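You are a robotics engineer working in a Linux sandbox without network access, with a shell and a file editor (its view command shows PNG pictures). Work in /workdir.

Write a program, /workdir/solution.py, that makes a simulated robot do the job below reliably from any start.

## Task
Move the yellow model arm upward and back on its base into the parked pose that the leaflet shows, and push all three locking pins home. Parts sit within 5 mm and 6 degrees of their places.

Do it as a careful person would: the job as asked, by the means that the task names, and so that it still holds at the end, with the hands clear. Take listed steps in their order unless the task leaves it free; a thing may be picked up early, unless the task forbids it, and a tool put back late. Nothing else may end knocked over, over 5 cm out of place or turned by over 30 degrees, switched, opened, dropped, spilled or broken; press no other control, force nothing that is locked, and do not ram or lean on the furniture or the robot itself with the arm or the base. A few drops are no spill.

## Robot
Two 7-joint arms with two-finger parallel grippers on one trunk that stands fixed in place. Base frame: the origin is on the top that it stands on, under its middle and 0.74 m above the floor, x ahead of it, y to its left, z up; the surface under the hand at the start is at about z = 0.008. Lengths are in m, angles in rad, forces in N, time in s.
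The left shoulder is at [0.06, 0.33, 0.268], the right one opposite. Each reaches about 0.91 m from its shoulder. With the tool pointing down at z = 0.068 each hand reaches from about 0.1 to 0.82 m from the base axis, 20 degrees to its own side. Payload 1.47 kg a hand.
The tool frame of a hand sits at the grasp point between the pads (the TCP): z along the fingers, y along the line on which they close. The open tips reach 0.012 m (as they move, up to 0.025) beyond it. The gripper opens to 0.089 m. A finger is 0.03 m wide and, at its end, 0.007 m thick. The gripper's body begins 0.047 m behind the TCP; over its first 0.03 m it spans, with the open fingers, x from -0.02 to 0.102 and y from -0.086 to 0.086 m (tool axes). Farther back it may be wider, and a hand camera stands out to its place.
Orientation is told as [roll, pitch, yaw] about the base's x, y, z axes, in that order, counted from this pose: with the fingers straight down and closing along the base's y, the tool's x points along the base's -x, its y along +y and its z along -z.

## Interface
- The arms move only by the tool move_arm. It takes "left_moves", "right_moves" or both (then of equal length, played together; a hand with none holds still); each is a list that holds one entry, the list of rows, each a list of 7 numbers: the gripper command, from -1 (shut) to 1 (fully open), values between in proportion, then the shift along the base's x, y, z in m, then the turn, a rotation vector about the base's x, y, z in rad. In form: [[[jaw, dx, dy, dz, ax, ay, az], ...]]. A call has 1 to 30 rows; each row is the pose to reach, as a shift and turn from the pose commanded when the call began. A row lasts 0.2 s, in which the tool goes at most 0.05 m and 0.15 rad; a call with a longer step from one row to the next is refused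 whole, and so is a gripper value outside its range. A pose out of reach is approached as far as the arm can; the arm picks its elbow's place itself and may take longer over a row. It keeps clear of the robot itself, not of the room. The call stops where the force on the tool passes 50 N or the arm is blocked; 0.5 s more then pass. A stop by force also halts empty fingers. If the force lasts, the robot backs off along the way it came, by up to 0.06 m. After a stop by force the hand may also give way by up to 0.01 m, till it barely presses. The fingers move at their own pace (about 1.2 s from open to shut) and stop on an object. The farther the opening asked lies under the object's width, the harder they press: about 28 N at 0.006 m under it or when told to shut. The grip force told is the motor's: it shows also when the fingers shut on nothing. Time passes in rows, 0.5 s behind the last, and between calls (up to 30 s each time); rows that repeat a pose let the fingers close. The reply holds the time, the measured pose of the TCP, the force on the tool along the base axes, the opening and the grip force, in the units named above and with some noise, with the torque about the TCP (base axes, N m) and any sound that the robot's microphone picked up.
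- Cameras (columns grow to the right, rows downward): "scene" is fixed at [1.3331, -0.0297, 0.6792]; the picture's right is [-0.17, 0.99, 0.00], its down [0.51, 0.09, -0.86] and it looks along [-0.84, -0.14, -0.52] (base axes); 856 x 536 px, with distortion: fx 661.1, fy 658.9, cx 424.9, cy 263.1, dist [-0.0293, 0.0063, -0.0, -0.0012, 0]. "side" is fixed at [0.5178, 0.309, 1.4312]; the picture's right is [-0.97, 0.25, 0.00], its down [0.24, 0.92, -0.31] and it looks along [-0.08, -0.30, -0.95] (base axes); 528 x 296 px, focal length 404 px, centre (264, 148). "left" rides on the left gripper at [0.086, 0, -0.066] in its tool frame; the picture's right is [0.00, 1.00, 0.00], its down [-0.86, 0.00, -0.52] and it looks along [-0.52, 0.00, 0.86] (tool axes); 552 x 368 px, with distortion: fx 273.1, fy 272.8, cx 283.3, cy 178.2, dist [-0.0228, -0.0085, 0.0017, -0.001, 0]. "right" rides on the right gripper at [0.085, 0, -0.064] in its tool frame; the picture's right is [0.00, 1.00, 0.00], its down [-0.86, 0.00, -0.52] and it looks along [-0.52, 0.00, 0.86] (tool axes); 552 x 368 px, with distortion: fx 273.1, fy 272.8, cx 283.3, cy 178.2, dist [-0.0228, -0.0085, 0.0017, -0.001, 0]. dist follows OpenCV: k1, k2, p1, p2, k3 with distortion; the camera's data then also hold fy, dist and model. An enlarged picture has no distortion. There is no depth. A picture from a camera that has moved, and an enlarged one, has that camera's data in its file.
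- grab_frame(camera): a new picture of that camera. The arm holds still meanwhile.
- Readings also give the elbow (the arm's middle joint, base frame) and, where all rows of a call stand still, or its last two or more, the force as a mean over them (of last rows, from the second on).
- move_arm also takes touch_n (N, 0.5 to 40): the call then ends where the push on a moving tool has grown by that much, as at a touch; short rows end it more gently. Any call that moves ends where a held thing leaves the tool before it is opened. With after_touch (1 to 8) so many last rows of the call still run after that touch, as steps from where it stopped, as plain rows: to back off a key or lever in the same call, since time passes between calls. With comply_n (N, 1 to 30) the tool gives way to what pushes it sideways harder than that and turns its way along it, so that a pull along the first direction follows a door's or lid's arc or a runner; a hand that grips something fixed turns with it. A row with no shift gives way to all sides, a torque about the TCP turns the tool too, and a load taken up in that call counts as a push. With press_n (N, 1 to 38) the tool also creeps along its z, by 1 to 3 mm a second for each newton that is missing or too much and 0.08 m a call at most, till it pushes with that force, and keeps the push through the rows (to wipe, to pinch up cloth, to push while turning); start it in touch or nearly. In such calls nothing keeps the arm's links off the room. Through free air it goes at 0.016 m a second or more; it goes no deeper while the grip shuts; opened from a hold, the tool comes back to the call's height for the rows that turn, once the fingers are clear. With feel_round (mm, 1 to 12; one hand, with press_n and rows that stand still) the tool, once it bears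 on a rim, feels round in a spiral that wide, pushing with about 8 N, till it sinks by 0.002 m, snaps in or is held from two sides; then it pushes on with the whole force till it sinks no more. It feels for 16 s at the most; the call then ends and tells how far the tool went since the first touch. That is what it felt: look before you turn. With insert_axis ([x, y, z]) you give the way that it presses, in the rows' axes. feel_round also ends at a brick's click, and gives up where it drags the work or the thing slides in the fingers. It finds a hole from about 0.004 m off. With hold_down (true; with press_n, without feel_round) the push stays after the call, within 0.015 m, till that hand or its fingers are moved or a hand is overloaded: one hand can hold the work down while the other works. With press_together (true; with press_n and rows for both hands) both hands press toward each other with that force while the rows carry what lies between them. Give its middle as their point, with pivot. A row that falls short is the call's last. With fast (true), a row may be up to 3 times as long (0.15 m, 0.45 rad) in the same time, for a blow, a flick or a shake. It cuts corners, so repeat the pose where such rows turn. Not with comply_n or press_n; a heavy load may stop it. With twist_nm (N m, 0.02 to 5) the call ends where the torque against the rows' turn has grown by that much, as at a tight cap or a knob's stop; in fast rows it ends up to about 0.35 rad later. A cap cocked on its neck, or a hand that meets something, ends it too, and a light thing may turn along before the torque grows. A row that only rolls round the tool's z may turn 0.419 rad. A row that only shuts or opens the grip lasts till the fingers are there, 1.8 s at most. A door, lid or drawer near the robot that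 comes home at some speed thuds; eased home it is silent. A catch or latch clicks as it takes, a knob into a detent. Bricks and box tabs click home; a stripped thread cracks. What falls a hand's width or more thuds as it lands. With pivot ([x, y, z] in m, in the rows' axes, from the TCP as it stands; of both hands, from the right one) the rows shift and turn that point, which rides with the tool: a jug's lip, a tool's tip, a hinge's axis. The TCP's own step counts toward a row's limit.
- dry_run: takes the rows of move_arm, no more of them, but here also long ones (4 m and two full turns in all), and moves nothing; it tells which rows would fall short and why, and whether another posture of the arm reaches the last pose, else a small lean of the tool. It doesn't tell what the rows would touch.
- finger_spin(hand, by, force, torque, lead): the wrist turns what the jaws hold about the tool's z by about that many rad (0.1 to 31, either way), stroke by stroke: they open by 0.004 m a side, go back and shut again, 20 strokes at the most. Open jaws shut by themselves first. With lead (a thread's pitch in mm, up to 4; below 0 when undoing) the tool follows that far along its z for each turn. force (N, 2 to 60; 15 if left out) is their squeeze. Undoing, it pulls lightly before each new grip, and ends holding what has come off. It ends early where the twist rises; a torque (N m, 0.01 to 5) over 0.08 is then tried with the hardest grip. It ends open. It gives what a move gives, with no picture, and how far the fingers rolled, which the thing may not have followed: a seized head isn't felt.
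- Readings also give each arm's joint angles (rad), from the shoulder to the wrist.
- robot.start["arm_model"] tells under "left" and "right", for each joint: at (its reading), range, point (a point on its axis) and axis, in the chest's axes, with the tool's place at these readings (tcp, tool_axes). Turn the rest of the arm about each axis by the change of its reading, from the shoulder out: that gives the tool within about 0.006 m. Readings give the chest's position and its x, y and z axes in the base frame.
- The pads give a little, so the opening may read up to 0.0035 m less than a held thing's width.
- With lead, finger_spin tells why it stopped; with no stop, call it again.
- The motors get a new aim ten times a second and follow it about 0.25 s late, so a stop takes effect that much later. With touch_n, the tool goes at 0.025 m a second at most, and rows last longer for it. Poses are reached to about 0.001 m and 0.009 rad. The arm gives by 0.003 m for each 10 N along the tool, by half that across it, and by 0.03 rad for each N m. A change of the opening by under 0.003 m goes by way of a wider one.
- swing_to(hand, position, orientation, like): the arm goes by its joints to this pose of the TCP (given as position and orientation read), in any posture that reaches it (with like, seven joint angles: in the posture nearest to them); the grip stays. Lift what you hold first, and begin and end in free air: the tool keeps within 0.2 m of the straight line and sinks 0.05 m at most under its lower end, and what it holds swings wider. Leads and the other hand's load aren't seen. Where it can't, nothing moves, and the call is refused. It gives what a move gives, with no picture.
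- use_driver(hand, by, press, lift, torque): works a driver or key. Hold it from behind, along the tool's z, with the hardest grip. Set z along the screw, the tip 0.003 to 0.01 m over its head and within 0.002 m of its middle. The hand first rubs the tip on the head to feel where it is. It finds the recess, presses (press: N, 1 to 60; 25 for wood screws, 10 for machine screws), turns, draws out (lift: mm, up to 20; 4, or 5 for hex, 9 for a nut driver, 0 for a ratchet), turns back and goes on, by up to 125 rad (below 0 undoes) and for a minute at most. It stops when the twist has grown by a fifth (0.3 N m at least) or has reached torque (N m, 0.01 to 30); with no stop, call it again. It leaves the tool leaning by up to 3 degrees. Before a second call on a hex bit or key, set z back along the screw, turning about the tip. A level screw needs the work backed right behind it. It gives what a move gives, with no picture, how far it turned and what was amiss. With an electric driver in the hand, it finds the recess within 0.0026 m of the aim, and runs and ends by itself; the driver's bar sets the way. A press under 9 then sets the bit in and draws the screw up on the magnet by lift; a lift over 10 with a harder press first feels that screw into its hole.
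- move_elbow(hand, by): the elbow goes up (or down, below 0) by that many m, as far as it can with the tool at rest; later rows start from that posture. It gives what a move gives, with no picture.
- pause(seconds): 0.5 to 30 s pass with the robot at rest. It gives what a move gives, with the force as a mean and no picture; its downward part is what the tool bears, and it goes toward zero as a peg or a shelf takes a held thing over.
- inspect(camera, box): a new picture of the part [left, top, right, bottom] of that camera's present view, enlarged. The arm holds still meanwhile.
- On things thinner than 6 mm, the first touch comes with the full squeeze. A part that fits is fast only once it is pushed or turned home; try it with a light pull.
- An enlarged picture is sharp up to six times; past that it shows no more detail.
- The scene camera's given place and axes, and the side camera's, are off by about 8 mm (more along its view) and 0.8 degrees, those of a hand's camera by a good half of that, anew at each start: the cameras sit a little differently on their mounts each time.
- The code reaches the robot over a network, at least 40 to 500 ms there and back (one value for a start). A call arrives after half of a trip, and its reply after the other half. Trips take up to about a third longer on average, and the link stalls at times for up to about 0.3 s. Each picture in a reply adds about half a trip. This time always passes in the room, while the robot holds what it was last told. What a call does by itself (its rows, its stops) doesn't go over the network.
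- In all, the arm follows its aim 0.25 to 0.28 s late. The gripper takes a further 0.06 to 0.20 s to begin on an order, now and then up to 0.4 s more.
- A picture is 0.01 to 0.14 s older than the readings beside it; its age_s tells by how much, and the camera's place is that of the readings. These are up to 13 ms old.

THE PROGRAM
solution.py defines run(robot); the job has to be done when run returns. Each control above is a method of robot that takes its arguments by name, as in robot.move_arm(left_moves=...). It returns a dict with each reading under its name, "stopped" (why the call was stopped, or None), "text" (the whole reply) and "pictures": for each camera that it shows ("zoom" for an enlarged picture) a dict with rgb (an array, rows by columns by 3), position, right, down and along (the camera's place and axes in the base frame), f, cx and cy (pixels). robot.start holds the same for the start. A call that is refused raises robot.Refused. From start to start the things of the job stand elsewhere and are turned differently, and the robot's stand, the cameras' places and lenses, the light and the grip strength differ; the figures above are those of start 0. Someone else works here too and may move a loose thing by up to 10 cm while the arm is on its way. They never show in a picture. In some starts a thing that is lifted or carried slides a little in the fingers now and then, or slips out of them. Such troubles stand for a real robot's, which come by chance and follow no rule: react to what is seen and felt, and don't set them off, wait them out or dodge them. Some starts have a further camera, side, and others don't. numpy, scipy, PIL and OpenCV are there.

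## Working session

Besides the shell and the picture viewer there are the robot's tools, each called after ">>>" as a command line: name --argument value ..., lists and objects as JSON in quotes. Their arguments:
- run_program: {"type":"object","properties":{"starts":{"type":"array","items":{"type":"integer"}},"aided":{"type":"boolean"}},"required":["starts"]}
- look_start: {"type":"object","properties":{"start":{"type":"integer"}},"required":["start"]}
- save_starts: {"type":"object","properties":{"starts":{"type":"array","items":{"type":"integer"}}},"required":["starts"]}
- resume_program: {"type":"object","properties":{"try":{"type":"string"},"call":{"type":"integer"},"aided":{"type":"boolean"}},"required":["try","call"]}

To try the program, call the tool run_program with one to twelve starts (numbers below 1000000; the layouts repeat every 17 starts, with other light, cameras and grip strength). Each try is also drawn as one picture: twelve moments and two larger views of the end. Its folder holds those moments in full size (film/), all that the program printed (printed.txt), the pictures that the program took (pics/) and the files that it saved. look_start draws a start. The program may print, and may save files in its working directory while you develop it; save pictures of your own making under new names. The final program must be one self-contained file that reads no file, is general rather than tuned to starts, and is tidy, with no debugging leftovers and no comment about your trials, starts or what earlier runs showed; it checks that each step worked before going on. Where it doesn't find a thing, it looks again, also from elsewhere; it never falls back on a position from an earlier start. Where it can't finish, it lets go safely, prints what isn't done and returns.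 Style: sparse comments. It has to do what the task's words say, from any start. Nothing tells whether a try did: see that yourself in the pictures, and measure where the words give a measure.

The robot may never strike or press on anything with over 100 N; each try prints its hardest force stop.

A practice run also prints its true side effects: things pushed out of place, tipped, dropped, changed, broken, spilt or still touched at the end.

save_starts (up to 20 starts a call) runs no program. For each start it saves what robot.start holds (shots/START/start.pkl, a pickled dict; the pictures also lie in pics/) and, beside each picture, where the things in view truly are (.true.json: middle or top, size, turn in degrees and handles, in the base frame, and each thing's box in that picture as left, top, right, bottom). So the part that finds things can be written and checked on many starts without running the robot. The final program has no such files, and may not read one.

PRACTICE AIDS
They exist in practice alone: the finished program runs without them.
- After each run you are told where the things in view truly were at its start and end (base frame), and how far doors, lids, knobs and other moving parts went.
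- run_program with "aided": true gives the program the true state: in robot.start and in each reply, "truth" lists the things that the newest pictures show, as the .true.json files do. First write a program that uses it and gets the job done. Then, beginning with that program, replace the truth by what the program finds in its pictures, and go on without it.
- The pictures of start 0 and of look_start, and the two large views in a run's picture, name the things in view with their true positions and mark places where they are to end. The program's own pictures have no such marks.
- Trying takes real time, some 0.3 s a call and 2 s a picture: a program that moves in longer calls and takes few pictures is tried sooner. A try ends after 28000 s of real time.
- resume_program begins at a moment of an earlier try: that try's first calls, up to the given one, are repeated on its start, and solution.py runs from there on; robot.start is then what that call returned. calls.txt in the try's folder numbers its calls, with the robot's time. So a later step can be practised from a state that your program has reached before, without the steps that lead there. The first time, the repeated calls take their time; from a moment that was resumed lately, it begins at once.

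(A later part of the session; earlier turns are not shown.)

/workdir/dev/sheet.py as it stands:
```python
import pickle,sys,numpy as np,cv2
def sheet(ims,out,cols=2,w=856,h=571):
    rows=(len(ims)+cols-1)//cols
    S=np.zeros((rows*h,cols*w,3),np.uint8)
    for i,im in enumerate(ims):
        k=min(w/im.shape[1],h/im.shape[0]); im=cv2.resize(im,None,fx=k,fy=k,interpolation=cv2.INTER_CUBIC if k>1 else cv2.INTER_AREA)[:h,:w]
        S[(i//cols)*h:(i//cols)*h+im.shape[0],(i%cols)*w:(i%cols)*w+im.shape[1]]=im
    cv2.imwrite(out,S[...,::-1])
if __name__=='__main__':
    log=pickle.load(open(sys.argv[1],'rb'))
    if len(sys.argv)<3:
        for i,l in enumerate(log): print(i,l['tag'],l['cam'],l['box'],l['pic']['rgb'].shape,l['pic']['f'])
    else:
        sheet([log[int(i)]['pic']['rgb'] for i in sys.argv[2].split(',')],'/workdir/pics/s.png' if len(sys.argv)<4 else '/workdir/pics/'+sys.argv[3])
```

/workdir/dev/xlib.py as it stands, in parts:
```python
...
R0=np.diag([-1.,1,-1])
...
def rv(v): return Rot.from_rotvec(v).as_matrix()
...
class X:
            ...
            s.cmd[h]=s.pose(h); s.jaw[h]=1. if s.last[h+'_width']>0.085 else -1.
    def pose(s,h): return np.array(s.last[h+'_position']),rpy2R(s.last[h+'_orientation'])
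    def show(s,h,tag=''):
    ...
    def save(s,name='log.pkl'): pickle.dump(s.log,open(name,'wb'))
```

View /workdir/pics/s1.png

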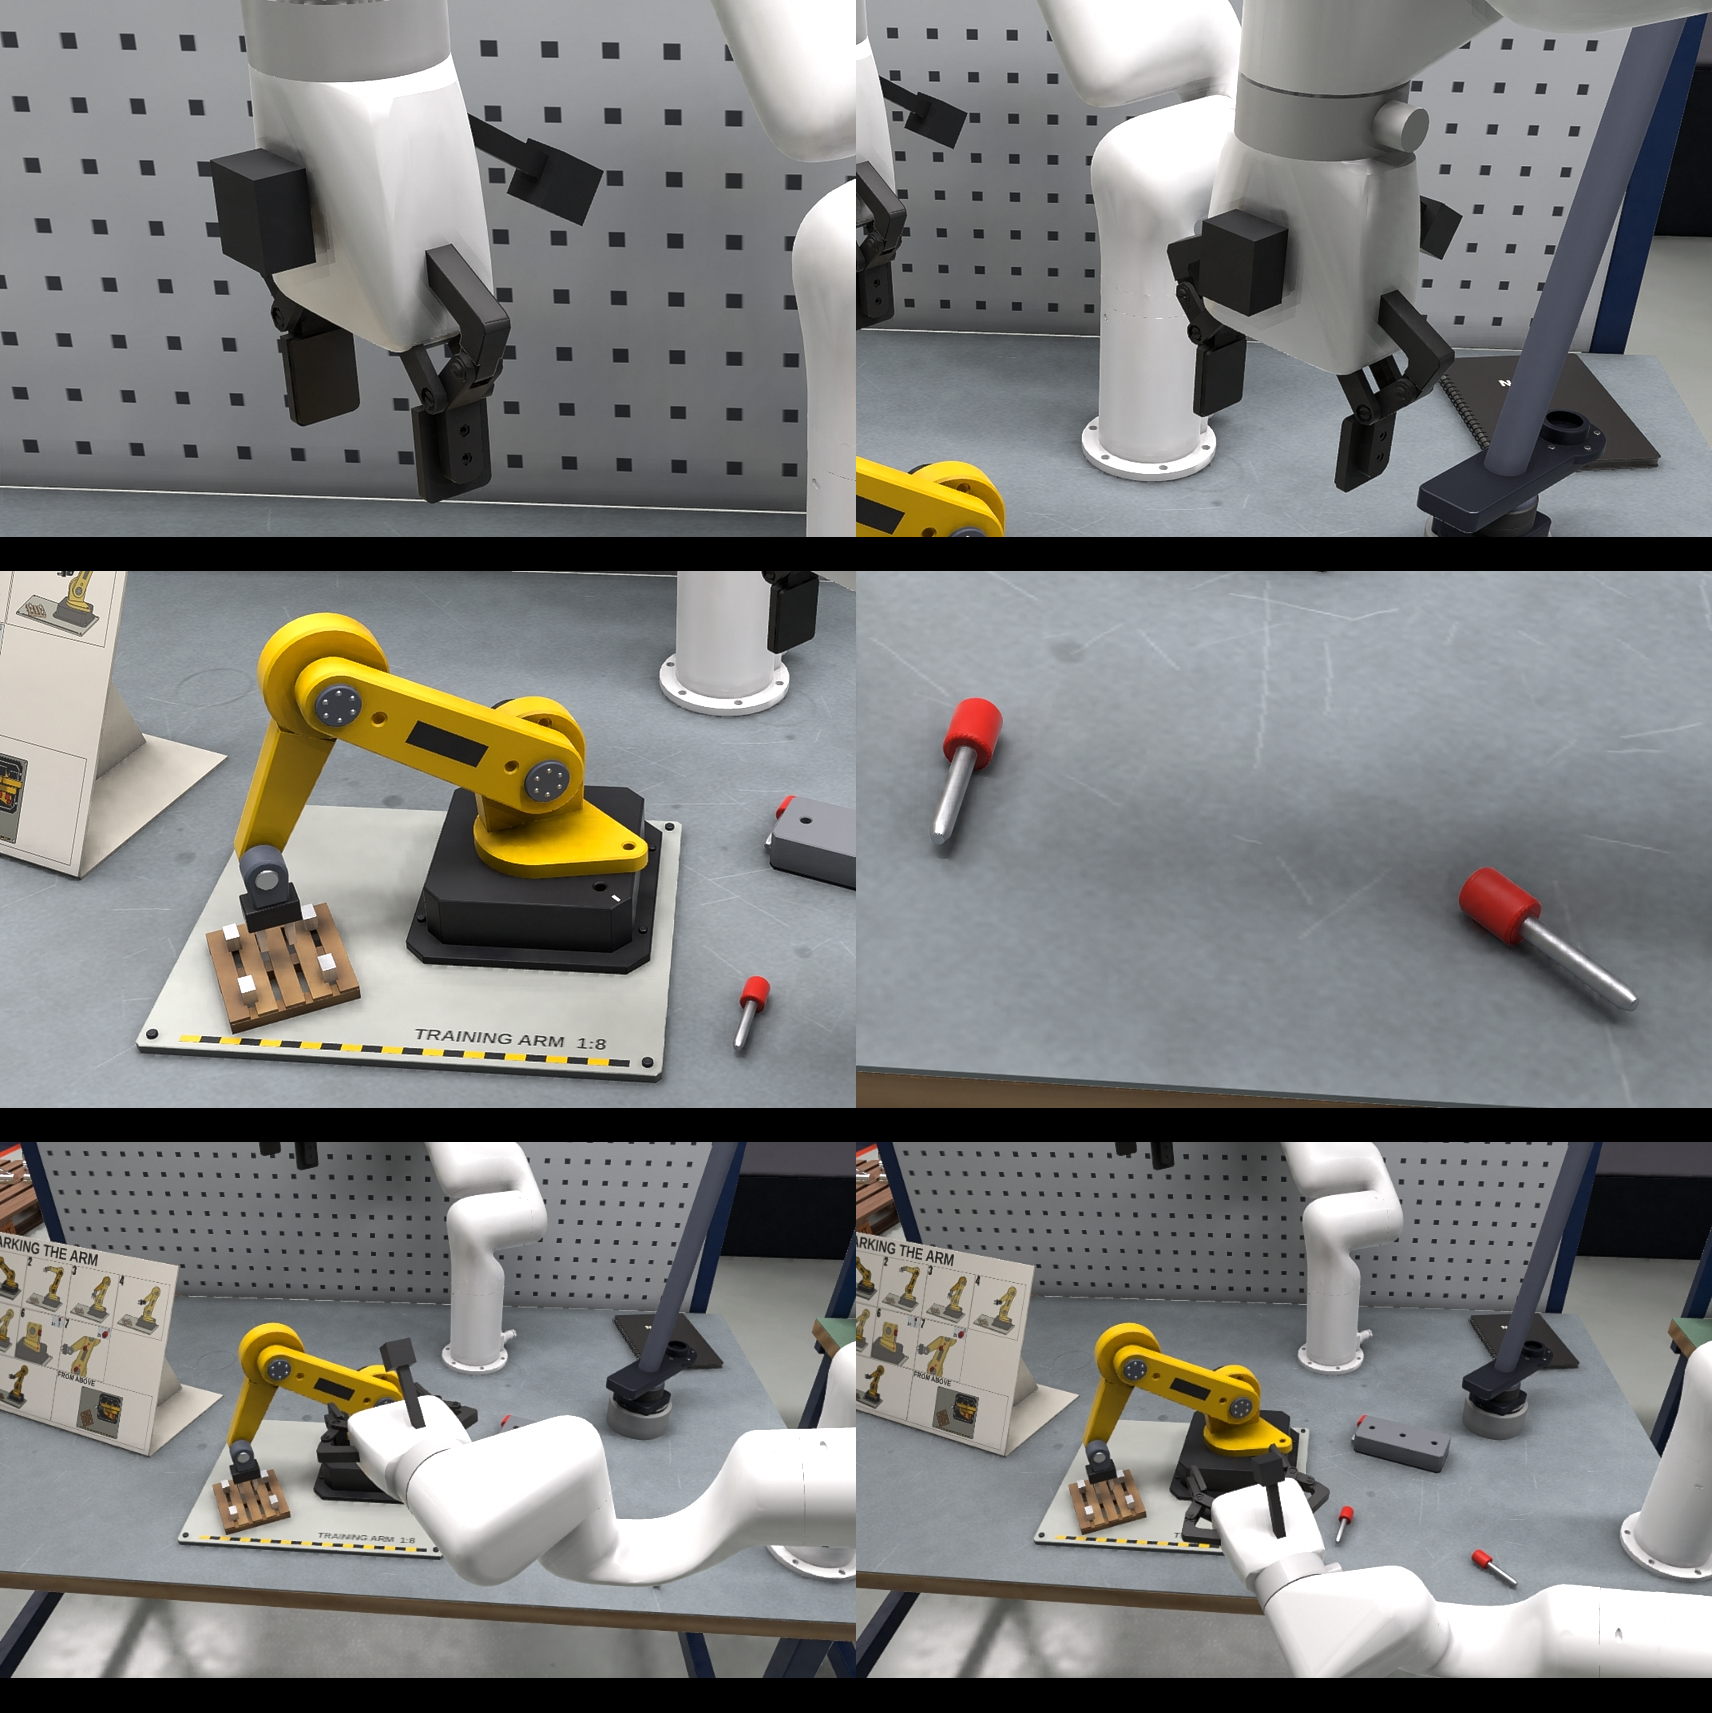

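View /workdir/pics/s2.png

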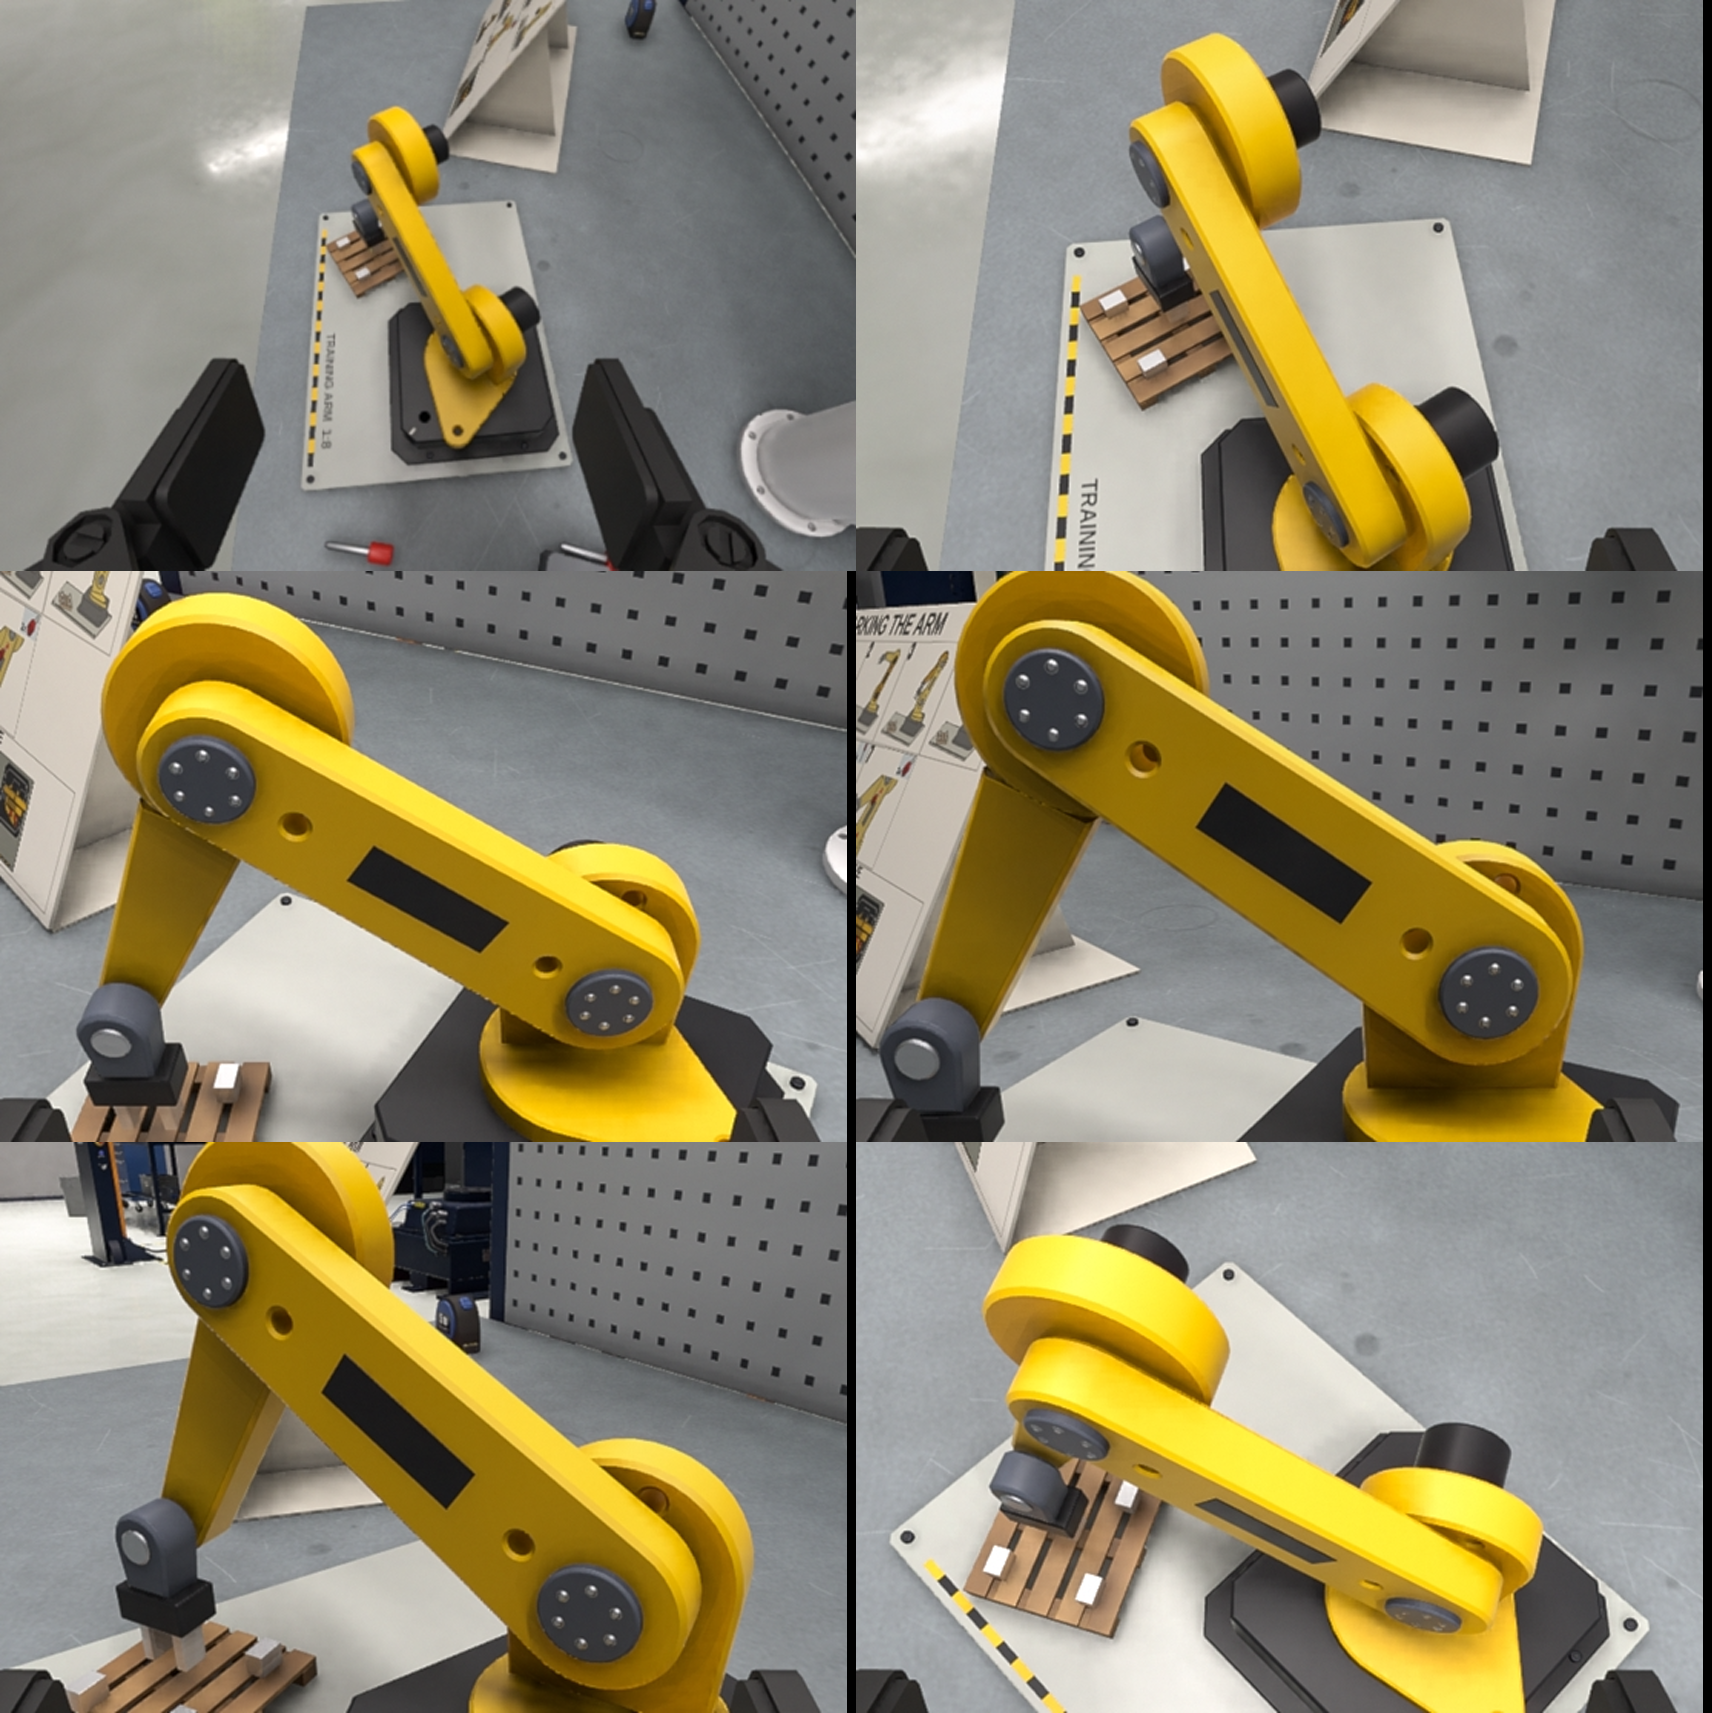

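```bash
cd /workdir/dev; cat > tri.py <<'EOF'
import pickle,numpy as np,cv2
from scipy.optimize import least_squares
from xlib import *
log=pickle.load(open('../runs/004_start5/log.pkl','rb'))
k=571/372
off={9:(856,0),13:(0,571),16:(856,571),19:(0,1142),21:(856,1142)}
obs={9:dict(A=(1079,252),B=(1438,227)),
13:dict(l1=(374,846),l2=(509,922),l3=(484,953),l4=(347,880),he=(295,826),hs=(547,966),B=(286,900),C=(796,1083),w=(112,1043),ce=(204,782),cs=(608,1003)),
16:dict(l1=(1226,782),l2=(1372,884),l3=(1343,924),l4=(1196,827),he=(1143,758),hs=(1416,943),B=(1132,1022),w=(915,1058),ce=(1053,699),cs=(1490,994)),
19:dict(l1=(345,1354),l2=(475,1475),l3=(449,1509),l4=(322,1392),he=(279,1322),hs=(518,1544),w=(134,1547),ce=(207,1262),cs=(588,1616)),
21:dict(l1=(1211,1498),l2=(1337,1560),l3=(1319,1565),l4=(1194,1506),A=(907,1536),B=(1228,1274),C=(1630,1624),he=(1147,1470),hs=(1372,1585))}
names=sorted({n for o in obs.values() for n in o})
def cam(i,he):
    p=log[i]['pic']; R=np.column_stack([p['right'],p['down'],p['along']]); u,_,vt=np.linalg.svd(R);R=u@vt
    return p['position']+R@he[:3],R@rv(he[3:]),p
def res(v):
    r=[]
    for i,o in obs.items():
        c,R,p=cam(i,v[:6])
        for n,uv in o.items():
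            j=names.index(n); q=R.T@(v[6+3*j:9+3*j]-c)
            r+=list(q[:2]/q[2]*p['f']+[p['cx'],p['cy']]-((np.array(uv)-off[i]+.5)/k-.5))
    return np.r_[r,v[:3]/0.005*.5,v[3:6]/0.008*.5]
s=least_squares(res,np.r_[np.zeros(6),np.tile([.45,-.2,.1],len(names))]); v=s.x
print(np.sqrt(np.mean(s.fun**2)),v[:6].round(4))
O=np.array([0.396,-0.184,0]); RT=rv([0,0,np.radians(-17)]); RM=rv([0,0,np.radians(-45)])
e=np.radians(35); RU=np.array([[np.cos(e),0,-np.sin(e)],[0,1,0],[np.sin(e),0,np.cos(e)]])
for j,n in enumerate(names):
    P=v[6+3*j:9+3*j]-O; print(n,'M',(RM.T@P*1000).round(1),'T',(RT.T@P*1000).round(1),'U',(RU.T@(RT.T@P-[0,0,.128])*1000).round(1))
np.save('he5.npy',v[:6])
# rectified views
def rect(i,origin,ax,ay,w,h,S=4000):
    c,R,p=cam(i,v[:6]); X,Y=np.meshgrid(np.arange(int(w*S))/S,np.arange(int(h*S))/S)
    P=origin+X[...,None]*ax+Y[...,None]*ay; q=(P-c)@R; n=q[...,:2]/q[...,2:]
    if 'dist' in p:
        uv,_=cv2.projectPoints(q.reshape(-1,3),np.zeros(3),np.zeros(3),np.array([[p['f'],0,p['cx']],[0,p['fy'],p['cy']],[0,0,1]]),np.array(p['dist'],float)); uv=uv.reshape(n.shape)
    else: uv=n*p['f']+[p['cx'],p['cy']]
    return cv2.remap(p['rgb'],uv[...,0].astype('f'),uv[...,1].astype('f'),cv2.INTER_CUBIC)
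from sheet import sheet
sheet([log[i]['pic']['rgb'] for i in (3,4,5,6)],'../pics/s.png')
EOF
python3 tri.py
```

```text
0.569588868042857 [ 0.0099 -0.0008 -0.0078 -0.0056 -0.0065 -0.0064]
A M [246.2 178.2   5. ] T [301.1  41.7   5. ] U [ 176.1   41.7 -273.5]
B M [246.  -89.3   6.9] T [ 175.2 -194.3    6.9] U [  74.1 -194.3 -199.7]
C M [-96.3 -91.8   8. ] T [-128.2  -35.9    8. ] U [-173.8  -35.9  -24.8]
ce M [109.6  89.3 225.8] T [138.7  27.4 225.8] U [169.7  27.4   0.6]
cs M [-14.5  21.6 127.5] T [ -2.7  25.9 127.5] U [-2.5 25.9  1.2]
he M [ 88.1  74.3 207.7] T [112.7  24.2 207.7] U [138.   24.2   0.7]
hs M [  9.1  32.1 145.7] T [ 23.1  24.1 145.7] U [29.1 24.1  1.3]
l1 M [ 65.2  62.6 200.3] T [ 86.9  24.7 200.3] U [112.7  24.7   9.4]
l2 M [ 23.1  39.5 166.8] T [ 38.9  24.  166.8] U [54.1 24.   9.4]
l3 M [ 30.5  44.1 152.7] T [ 47.6  24.6 152.7] U [53.2 24.6 -7.1]
l4 M [ 73.5  67.5 186. ] T [ 96.6  25.1 186. ] U [112.4  25.1  -8. ]
w M [166.7 116.9 100.2] T [202.   25.  100.2] U [ 149.5   25.  -138.7]
```

View /workdir/pics/s.png

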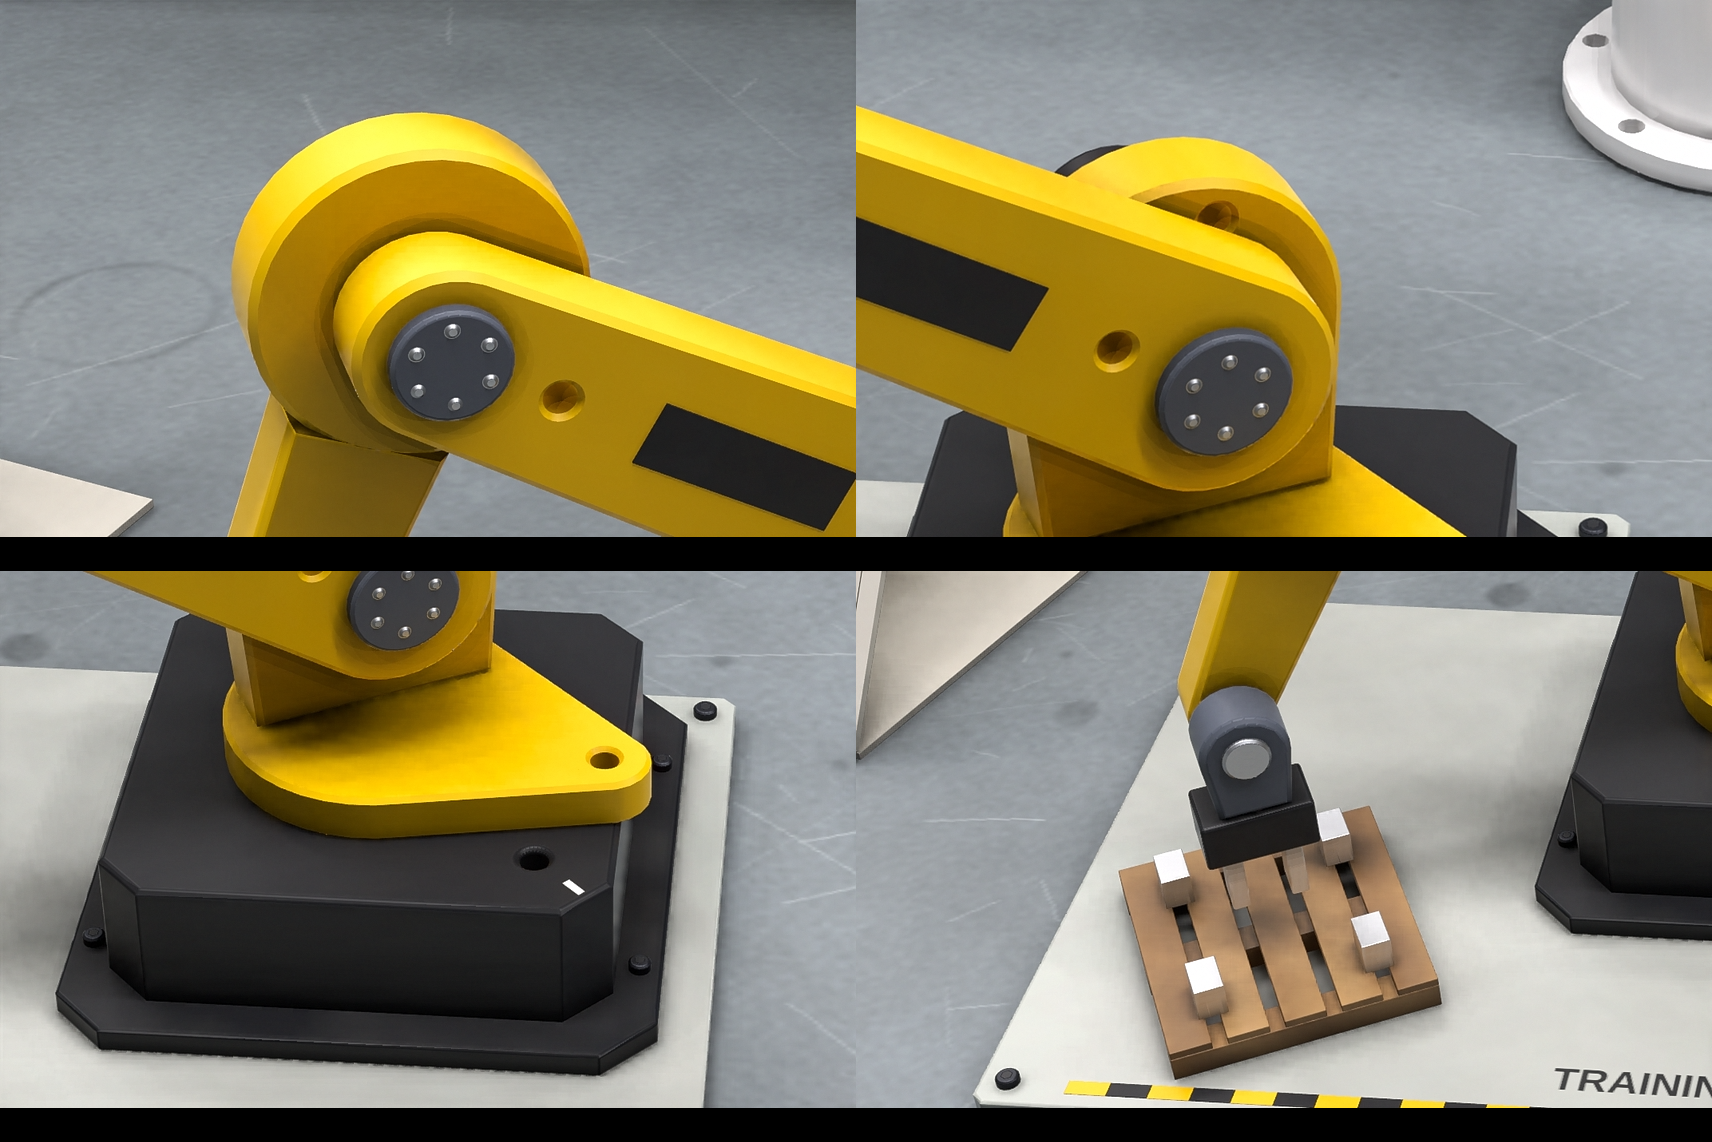

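```bash
cd /workdir/dev; cat > geo.py <<'EOF'
import numpy as np,cv2,pickle
from scipy.spatial import ConvexHull
from scipy.ndimage import map_coordinates,gaussian_filter1d
from xlib import rv,unit
D0=dict(px0=-105,px1=255,py0=-100,py1=188,pz=5,pc=4,fh=88,fc=16,fz=11,bh=76,bc=14,bh2=74,bz=54,
 tr=48,tz0=56,tz1=70,lx=-52,ly=52,lr=13,sz=128,ur=40,uy0=-22,uy1=-2,ch=2,
 ay0=2,ay1=23,ar0=29,ar1=24,L1=170,cr=16,cy=26,l0=55,l1=115,lw=8,
 er=40,ey0=-22,ey1=-2,fw0=22,fr=14,L2=140,fx0=36,wr=16,wy0=2,wy1=22,wb0=26,wb1=44,wbw=19,wby0=0,wby1=24,wf=66,wfx0=8,wfx1=14,wfy0=6,wfy1=18,
 m1r=20,m1y=-50,m2r=17,m2y=-45,wn=13)
def circ(x,y,r,n=40):
    a=np.arange(n)*2*np.pi/n; return np.c_[x+r*np.cos(a),y+r*np.sin(a)]
def slab(prof,lo,hi,c=0,axis=1):
    out=[]
    for h,ins in ([(lo,c),(lo+c,0),(hi-c,0),(hi,c)] if c else [(lo,0),(hi,0)]):
        p=prof(ins); out.append(np.insert(p,axis,h,axis=1))
    return np.vstack(out)/1000
def octa(x0,x1,y0,y1,c): return np.array([[x0+c,y0],[x1-c,y0],[x1,y0+c],[x1,y1-c],[x1-c,y1],[x0+c,y1],[x0,y1-c],[x0,y0+c]],float)
def rect(x0,x1,y0,y1): return np.array([[x0,y0],[x1,y0],[x1,y1],[x0,y1]],float)
def solids(d):
    class A: pass
    a=A(); a.__dict__.update(d); c=a.ch; V=np.vstack
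    # link frames: z along link, x forward at zero angle
    return [
    ('plate',0,'L',slab(lambda i:octa(a.px0,a.px1,a.py0,a.py1,a.pc),0,a.pz,0,2)),
    ('flange',0,'K',slab(lambda i:octa(-a.fh,a.fh,-a.fh,a.fh,a.fc),a.pz,a.fz,0,2)),
    ('block',0,'K',V([np.c_[octa(-a.bh,a.bh,-a.bh,a.bh,a.bc),np.full(8,a.fz)],np.c_[octa(-a.bh2,a.bh2,-a.bh2,a.bh2,a.bc),np.full(8,a.bz)]])/1000),
    ('disc',1,'Y',slab(lambda i:V([circ(0,0,a.tr-i),circ(a.lx,a.ly,a.lr-i,24)]),a.tz0,a.tz1,c*.75,2)),
    ('upright',1,'Y',slab(lambda i:V([circ(0,a.sz,a.ur-i),[[-a.ur+i,a.tz1],[a.ur-i,a.tz1]]]),a.uy0,a.uy1,c)),
    ('motor1',1,'K',slab(lambda i:circ(0,a.sz,a.m1r-i,24),a.m1y,a.uy0,1.5)),
    ('upper',2,'Y',slab(lambda i:V([circ(0,0,a.ar0-i),circ(0,a.L1,a.ar1-i)]),a.ay0,a.ay1,c)),
    ('cap0',2,'K',slab(lambda i:circ(0,0,a.cr-i,32),a.ay1-1,a.cy,1)),
    ('cap1',2,'K',slab(lambda i:circ(0,a.L1,a.cr-i,32),a.ay1-1,a.cy,1)),
    ('label',2,'K',slab(lambda i:rect(-a.lw,a.lw,a.l0,a.l1),a.ay1,a.ay1+.2)),
    ('elbow',3,'Y',slab(lambda i:circ(0,0,a.er-i),a.ey0,a.ey1,c)),
    ('fore',3,'Y',slab(lambda i:V([circ(0,a.L2,a.fr-i,24),[[-a.fw0+i,a.fx0],[a.fw0-i,a.fx0]]]),a.ey0,a.ey1,c)),
    ('motor2',3,'K',slab(lambda i:circ(0,0,a.m2r-i,24),a.m2y,a.ey0,1.5)),
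    ('wrist',4,'K',slab(lambda i:V([circ(0,0,a.wr-i,24),[[-a.wn+i,a.wb0],[a.wn-i,a.wb0]]]),a.wy0,a.wy1,c)),
    ('palm',4,'K',slab(lambda i:rect(-a.wbw+i,a.wbw-i,a.wb0+i,a.wb1-i),a.wby0,a.wby1,1)),
    ('f0',4,'S',slab(lambda i:rect(a.wfx0,a.wfx1,a.wb1,a.wf),a.wfy0,a.wfy1)),
    ('f1',4,'S',slab(lambda i:rect(-a.wfx1,-a.wfx0,a.wb1,a.wf),a.wfy0,a.wfy1)),
    ]
def frames(s,d):
    # s: x,y,z,yaw,turret,upper,fore,wrist
    Rz=lambda a:np.array([[np.cos(a),-np.sin(a),0],[np.sin(a),np.cos(a),0],[0,0,1]])
    Ry=lambda a:np.array([[np.cos(a),0,-np.sin(a)],[0,1,0],[np.sin(a),0,np.cos(a)]])
    p=np.array(s[:3]); R=Rz(s[3]); F=[(p,R)]; R=R@Rz(s[4]); F.append((p,R))
    for l,a in zip((d['sz'],d['L1'],d['L2']),s[5:8]):
        p=p+R[:,2]*l/1000; R=R@Ry(a); F.append((p,R))
    return F
class Cam:
    def __init__(s,pic):
        s.pic=pic; R=np.column_stack([pic['right'],pic['down'],pic['along']]); u,_,vt=np.linalg.svd(R); s.R0=u@vt; s.c0=np.array(pic['position'])
        s.f=np.array([pic['f'],pic.get('fy',pic['f'])]); s.o=np.array([pic['cx'],pic['cy']]); s.k=np.array(pic.get('dist',np.zeros(5)),float); s.set(np.zeros(6))
        s.rgb=pic['rgb'].astype(np.float32); s.h,s.w=s.rgb.shape[:2]; s.fs=1
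    def set(s,e): s.c=s.c0+s.R0@e[:3]; s.R=s.R0@rv(e[3:6]); s.fs=1+(e[6] if len(e)>6 else 0); return s
    def proj(s,P):
        q=(P-s.c)@s.R; x=q[...,0]/q[...,2]; y=q[...,1]/q[...,2]; r=np.minimum(x*x+y*y,2.5); k=s.k; g=1+k[0]*r+k[1]*r*r
        return np.stack([x*g+2*k[2]*x*y+k[3]*(r+2*x*x),y*g+k[2]*(r+2*y*y)+2*k[3]*x*y],-1)*s.f*s.fs+s.o
    def ray(s,uv):
        n=cv2.undistortPoints(np.asarray(uv,float).reshape(-1,1,2),np.array([[s.f[0]*s.fs,0,s.o[0]],[0,s.f[1]*s.fs,s.o[1]],[0,0,1]]),s.k)[:,0]
        d=np.c_[n,np.ones(len(n))]@s.R.T; return d/np.linalg.norm(d,axis=1)[:,None]
def world(S,F): return [v@F[k][1].T+F[k][0] for _,k,_,v in S]
def cast(eqs,c,d):
    T=np.full((len(eqs),len(d)),np.inf)
    for i,e in enumerate(eqs):
        den=d@e[:,:3].T; num=-(e[:,:3]@c+e[:,3]); t=num/np.where(np.abs(den)<1e-12,1e-12,den)
        lo=np.where(den<0,t,-np.inf).max(1); hi=np.where(den>=0,t,np.inf).min(1)
        T[i]=np.where((lo<hi)&(lo>0),lo,np.inf)
    return np.where(np.isfinite(T.min(0)),T.argmin(0),-1),T.min(0)
def samples(S,W,eqs,cam,step=6,m=1.5):
    out=[]
    for i,w in enumerate(W):
        q=(w-cam.c)@cam.R
        if q[:,2].min()<0.02: continue
        h=ConvexHull(q[:,:2]/q[:,2:]).vertices; a=h; b=np.roll(h,-1)
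        n=q[:,:2]/q[:,2:]*cam.f[0]; L=np.linalg.norm(n[b]-n[a],axis=1); cum=np.r_[0,np.cumsum(L)]
        u=np.arange(step/2,cum[-1],step); j=np.searchsorted(cum,u)-1; t=(u-cum[j])/L[j]
        P=w[a[j]]*(1-t[:,None])+w[b[j]]*t[:,None]; uv=cam.proj(P); e=cam.proj(P+(w[b[j]]-w[a[j]])*1e-3)-uv; e/=np.linalg.norm(e,axis=1)[:,None]
        out.append(np.c_[np.full(len(u),i),a[j],b[j],t,uv,e[:,1],-e[:,0]])
    o=np.vstack(out); o=o[(o[:,4]>4)&(o[:,4]<cam.w-5)&(o[:,5]>4)&(o[:,5]<cam.h-5)]
    ii,_=cast(eqs,cam.c,cam.ray(o[:,4:6]-o[:,6:8]*.3)); o=o[ii==o[:,0]]
    i2,_=cast(eqs,cam.c,cam.ray(o[:,4:6]-o[:,6:8]*m)); io,_=cast(eqs,cam.c,cam.ray(o[:,4:6]+o[:,6:8]*m)); io2,_=cast(eqs,cam.c,cam.ray(o[:,4:6]+o[:,6:8]*m*2))
    col=np.array([s[2] for s in S]+['B']); ci=col[o[:,0].astype(int)]; co=col[io]
    ok=(ci!=co)&(col[i2]==ci)&(col[io2]==co)
    return o[ok],ci[ok],co[ok]
def measure(cam,o,ci,co,rng):
    t=np.arange(-rng-2,rng+2.01,.5); P=o[:,None,4:6]+t[None,:,None]*o[:,None,6:8]
    pr=cv2.remap(cam.rgb,P[...,0].astype('f'),P[...,1].astype('f'),cv2.INTER_LINEAR,borderMode=cv2.BORDER_REPLICATE)
    pr=gaussian_filter1d(pr,1.4,axis=1)
    yel=np.clip((np.minimum(pr[...,0],pr[...,1]*1.25)-pr[...,2])/(pr[...,0]+10),0.15,0.8); lum=pr.mean(2)
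    sy=(co=='Y')*1.-(ci=='Y'); sl=np.where(ci=='K',1.,-1.)
    gm=np.linalg.norm(np.gradient(pr,axis=1),axis=2)
    g=np.where((sy!=0)[:,None],sy[:,None]*np.gradient(yel,axis=1)*2,np.where(((ci=='K')|(co=='K'))[:,None],sl[:,None]*np.gradient(np.log(lum+15),axis=1),np.abs(np.gradient(np.log(lum+15),axis=1))))
    g[:,:4]=0; g[:,-4:]=0
    j=(g*np.exp(-.5*(t/rng)**2)).argmax(1); n=np.arange(len(o)); st=g[n,j]
    win=np.abs(np.arange(len(t))-j[:,None])<=2; j=np.where(win,gm,0).argmax(1).clip(1,len(t)-2)
    a,b,c=gm[n,j-1],gm[n,j],gm[n,j+1]; sub=np.clip(.5*(a-c)/np.minimum(a-2*b+c,-1e-6),-1,1)
    return t[j]+sub*.5,st>0.03
EOF
cat > fitdims.py <<'EOF'
from geo import *
import sys,json,os
from sheet import sheet
def run(views,groups,states,D,free,sfree,sched,out,prior=3.0):
    # views: (pic,group,state); groups: dict name->(err,sigma)
    gn=list(groups); sn=list(states); cams=[Cam(v[0]) for v in views]
    x=np.r_[[D[k] for k in free],np.concatenate([groups[g][0] for g in gn]),np.concatenate([states[s] for s in sn])]; x0=x.copy()
    sig=np.r_[np.full(len(free),prior),np.concatenate([groups[g][1] for g in gn]),np.concatenate([sfree[s] for s in sn])]
    nf=len(free); ng=7*len(gn); x0[nf:nf+ng]=0
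    def unpack(x):
        d=dict(D); d.update(zip(free,x[:nf])); return d,{g:x[nf+7*i:nf+7*i+7] for i,g in enumerate(gn)},{s:x[nf+ng+8*i:nf+ng+8*i+8] for i,s in enumerate(sn)}
    for rng in sched:
        d,G,St=unpack(x); S=solids(d); obs=[]; off=np.r_[0,np.cumsum([len(s[3]) for s in S])]
        Ws={s:world(S,frames(St[s],d)) for s in sn}; Es={s:[np.unique(ConvexHull(w).equations.round(7),axis=0) for w in Ws[s]] for s in sn}
        for v,c in zip(views,cams):
            c.set(G[v[1]]); sc=max(1,c.f[0]/np.linalg.norm(c.c-St[v[2]][:3])/1800)
            o,ci,co=samples(S,Ws[v[2]],Es[v[2]],c,step=5*sc); t,ok=measure(c,o,ci,co,rng*sc); o=o[ok]; t=t[ok]; k=o[:,0].astype(int)
            obs.append((off[k]+o[:,1].astype(int),off[k]+o[:,2].astype(int),o[:,3:4],o[:,4:6]+t[:,None]*o[:,6:8],o[:,6:8],sc,k))
        def res(x):
            d,G,St=unpack(x); S=solids(d); W={s:np.vstack(world(S,frames(St[s],d))) for s in sn}; r=[]
            for v,c,(a,b,t,uv,n,sc,k) in zip(views,cams,obs):
                c.set(G[v[1]]); w=W[v[2]]; r.append(((c.proj(w[a]*(1-t)+w[b]*t)-uv)*n).sum(1)/sc)
            return np.concatenate(r)
        r=res(x); J=np.column_stack([(res(x+np.eye(len(x))[i]*sig[i]*1e-3)-r)/1e-3 for i in range(len(x))]); dx=np.zeros(len(x))
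        for it in range(8):
            e=r+J@dx; w=1/(1+(e/(rng*.2))**2)**1/4
            H=J.T@(J*w[:,None])+np.eye(len(x)); dx=np.linalg.solve(H,-J.T@(w*r)-(x-x0)/sig)
        x=x+dx*sig; print(rng,len(r),np.median(np.abs(r)).round(3),np.median(np.abs(r+J@dx)).round(3))
    d,G,St=unpack(x); sd=np.sqrt(np.diag(np.linalg.inv(H)))*sig
    print({k:(round(d[k],1),round(s,1)) for k,s in zip(free,sd)})
    for g in gn: print(g,(G[g]*1000).round(1))
    for s in sn: print(s,(St[s][:3]*1000).round(1),np.degrees(St[s][3:]).round(2))
    ims=[]; S=solids(d)
    for v,c in zip(views,cams):
        c.set(G[v[1]]); W=world(S,frames(St[v[2]],d)); E=[ConvexHull(w).equations for w in W]
        o,ci,co=samples(S,W,E,c,step=5); k=856/c.w; im=cv2.resize(c.pic['rgb'],None,fx=k,fy=k,interpolation=cv2.INTER_CUBIC)
        for u in o[:,4:6]: cv2.circle(im,tuple((((u+.5)*k-.5)*16).astype(int)),16,(255,0,0),-1,cv2.LINE_AA,4)
        ims.append(im)
    return d,G,St,ims
if __name__=='__main__':
    log=pickle.load(open('../runs/004_start5/log.pkl','rb'))
    views=[(log[i]['pic'],'l5','a') for i in (8,9,10,11,12,13,15,16,18,19,20,21)]+[(log[i]['pic'],'s5','a') for i in (2,3,4,5,6)]
    hs=np.r_[[.004]*3,[.008]*3,1e-6]
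    groups={'l5':(np.r_[np.load('he5.npy')*.7,0],hs),'s5':(np.zeros(7),hs*2)}
    st={'a':np.r_[.396,-.184,0,np.radians([-45,28,-55,-98,-27])]}; sf={'a':np.r_[.001,.001,.0005,[.002]*5]}
    d,G,St,ims=run(views,groups,st,D0,[],sf,[16,12,8,6],None)
    groups={g:(G[g],groups[g][1]) for g in G}
    free=[k for k in D0 if k not in('sz','L1','L2')]
    d,G,St,ims=run(views,groups,st,D0,free,sf,[10,8,6,4,3,3,2],None)
    pickle.dump((d,G,St),open('fit1.pkl','wb'))
    sheet([ims[i] for i in (1,7,11,12,15,16)],'../pics/s.png')
EOF
time python3 fitdims.py
```

```text
16 6775 2.775 1.812
12 7433 1.727 1.618
8 7362 1.501 1.483
6 7252 1.423 1.389
{}
l5 [ 10.6  -3.1  -4.4 -12.1  -8.7   0.   -0. ]
s5 [ -2.   -3.4  -9.8 -11.3  -3.2   2.1   0. ]
a [ 394.8 -183.1    1.1] [-45.09  28.06 -55.22 -97.96 -26.95]
10 7344 1.864 0.315
8 7424 0.32 0.293
6 7385 0.281 0.251
4 7356 0.237 0.213
3 7304 0.201 0.196
3 7299 0.192 0.192
2 7225 0.186 0.185
{'px0': (np.float64(-104.8), np.float64(0.2)), 'px1': (np.float64(254.5), np.float64(0.3)), 'py0': (np.float64(-99.0), np.float64(0.3)), 'py1': (np.float64(185.2), np.float64(0.3)), 'pz': (np.float64(7.7), np.float64(0.3)), 'pc': (np.float64(3.8), np.float64(0.7)), 'fh': (np.float64(89.8), np.float64(0.1)), 'fc': (np.float64(15.7), np.float64(0.3)), 'fz': (np.float64(14.8), np.float64(0.6)), 'bh': (np.float64(75.2), np.float64(1.7)), 'bc': (np.float64(13.9), np.float64(0.5)), 'bh2': (np.float64(75.8), np.float64(0.2)), 'bz': (np.float64(56.3), np.float64(0.3)), 'tr': (np.float64(48.0), np.float64(0.2)), 'tz0': (np.float64(57.1), np.float64(0.4)), 'tz1': (np.float64(72.9), np.float64(0.4)), 'lx': (np.float64(-52.8), np.float64(0.7)), 'ly': (np.float64(52.2), np.float64(0.7)), 'lr': (np.float64(13.5), np.float64(0.8)), 'ur': (np.float64(41.8), np.float64(0.2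)), 'uy0': (np.float64(-26.1), np.float64(0.3)), 'uy1': (np.float64(-4.4), np.float64(0.8)), 'ch': (np.float64(2.2), np.float64(0.2)), 'ay0': (np.float64(0.4), np.float64(0.3)), 'ay1': (np.float64(24.6), np.float64(0.2)), 'ar0': (np.float64(30.1), np.float64(0.2)), 'ar1': (np.float64(23.0), np.float64(0.2)), 'cr': (np.float64(15.1), np.float64(0.1)), 'cy': (np.float64(28.5), np.float64(0.3)), 'l0': (np.float64(56.0), np.float64(0.2)), 'l1': (np.float64(113.7), np.float64(0.2)), 'lw': (np.float64(8.9), np.float64(0.1)), 'er': (np.float64(42.0), np.float64(0.1)), 'ey0': (np.float64(-25.7), np.float64(0.4)), 'ey1': (np.float64(-1.6), np.float64(0.4)), 'fw0': (np.float64(20.9), np.float64(0.3)), 'fr': (np.float64(13.8), np.float64(0.2)), 'fx0': (np.float64(35.9), np.float64(3.0)), 'wr': (np.float64(15.0), np.float64(0.2)), 'wy0': (np.float64(0.8), np.float64(0.5)), 'wy1': (np.float64(23.0), np.float64(0.5)), 'wb0': (np.float64(24.5), np.float64(0.5)), 'wb1': (np.float64(41.7), np.float64(0.4)), 'wbw': (np.float64(18.6), np.float64(0.2)), 'wby0': (np.float64(-0.2), np.float64(0.6)), 'wby1': (np.float64(24.0), np.float64(0.5)), 'wf': (np.float64(65.3), np.float64(0.8)), 'wfx0': (np.float64(5.1), np.float64(0.4)), 'wfx1': (np.float64(13.6), np.float64(0.4)), 'wfy0': (np.float64(5.8), np.float64(1.7)), 'wfy1': (np.float64(18.1), np.float64(0.7)), 'm1r': (np.float64(21.1), np.float64(0.4)), 'm1y': (np.float64(-59.7), np.float64(0.5)), 'm2r': (np.float64(17.0), np.float64(0.4)), 'm2y': (np.float64(-51.5), np.float64(0.5)), 'wn': (np.float64(11.8), np.float64(0.6))}
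l5 [ 7.   0.2 -5.3 -3.3 -0.5  0.4  0. ]
s5 [ -3.5   1.6 -11.   -6.7  -2.6   2.7  -0. ]
a [ 395.5 -183.7   -0.5] [-45.03  27.87 -55.03 -97.97 -26.97]
real	0m7.381s
user	0m9.876s
sys	0m0.366s
```

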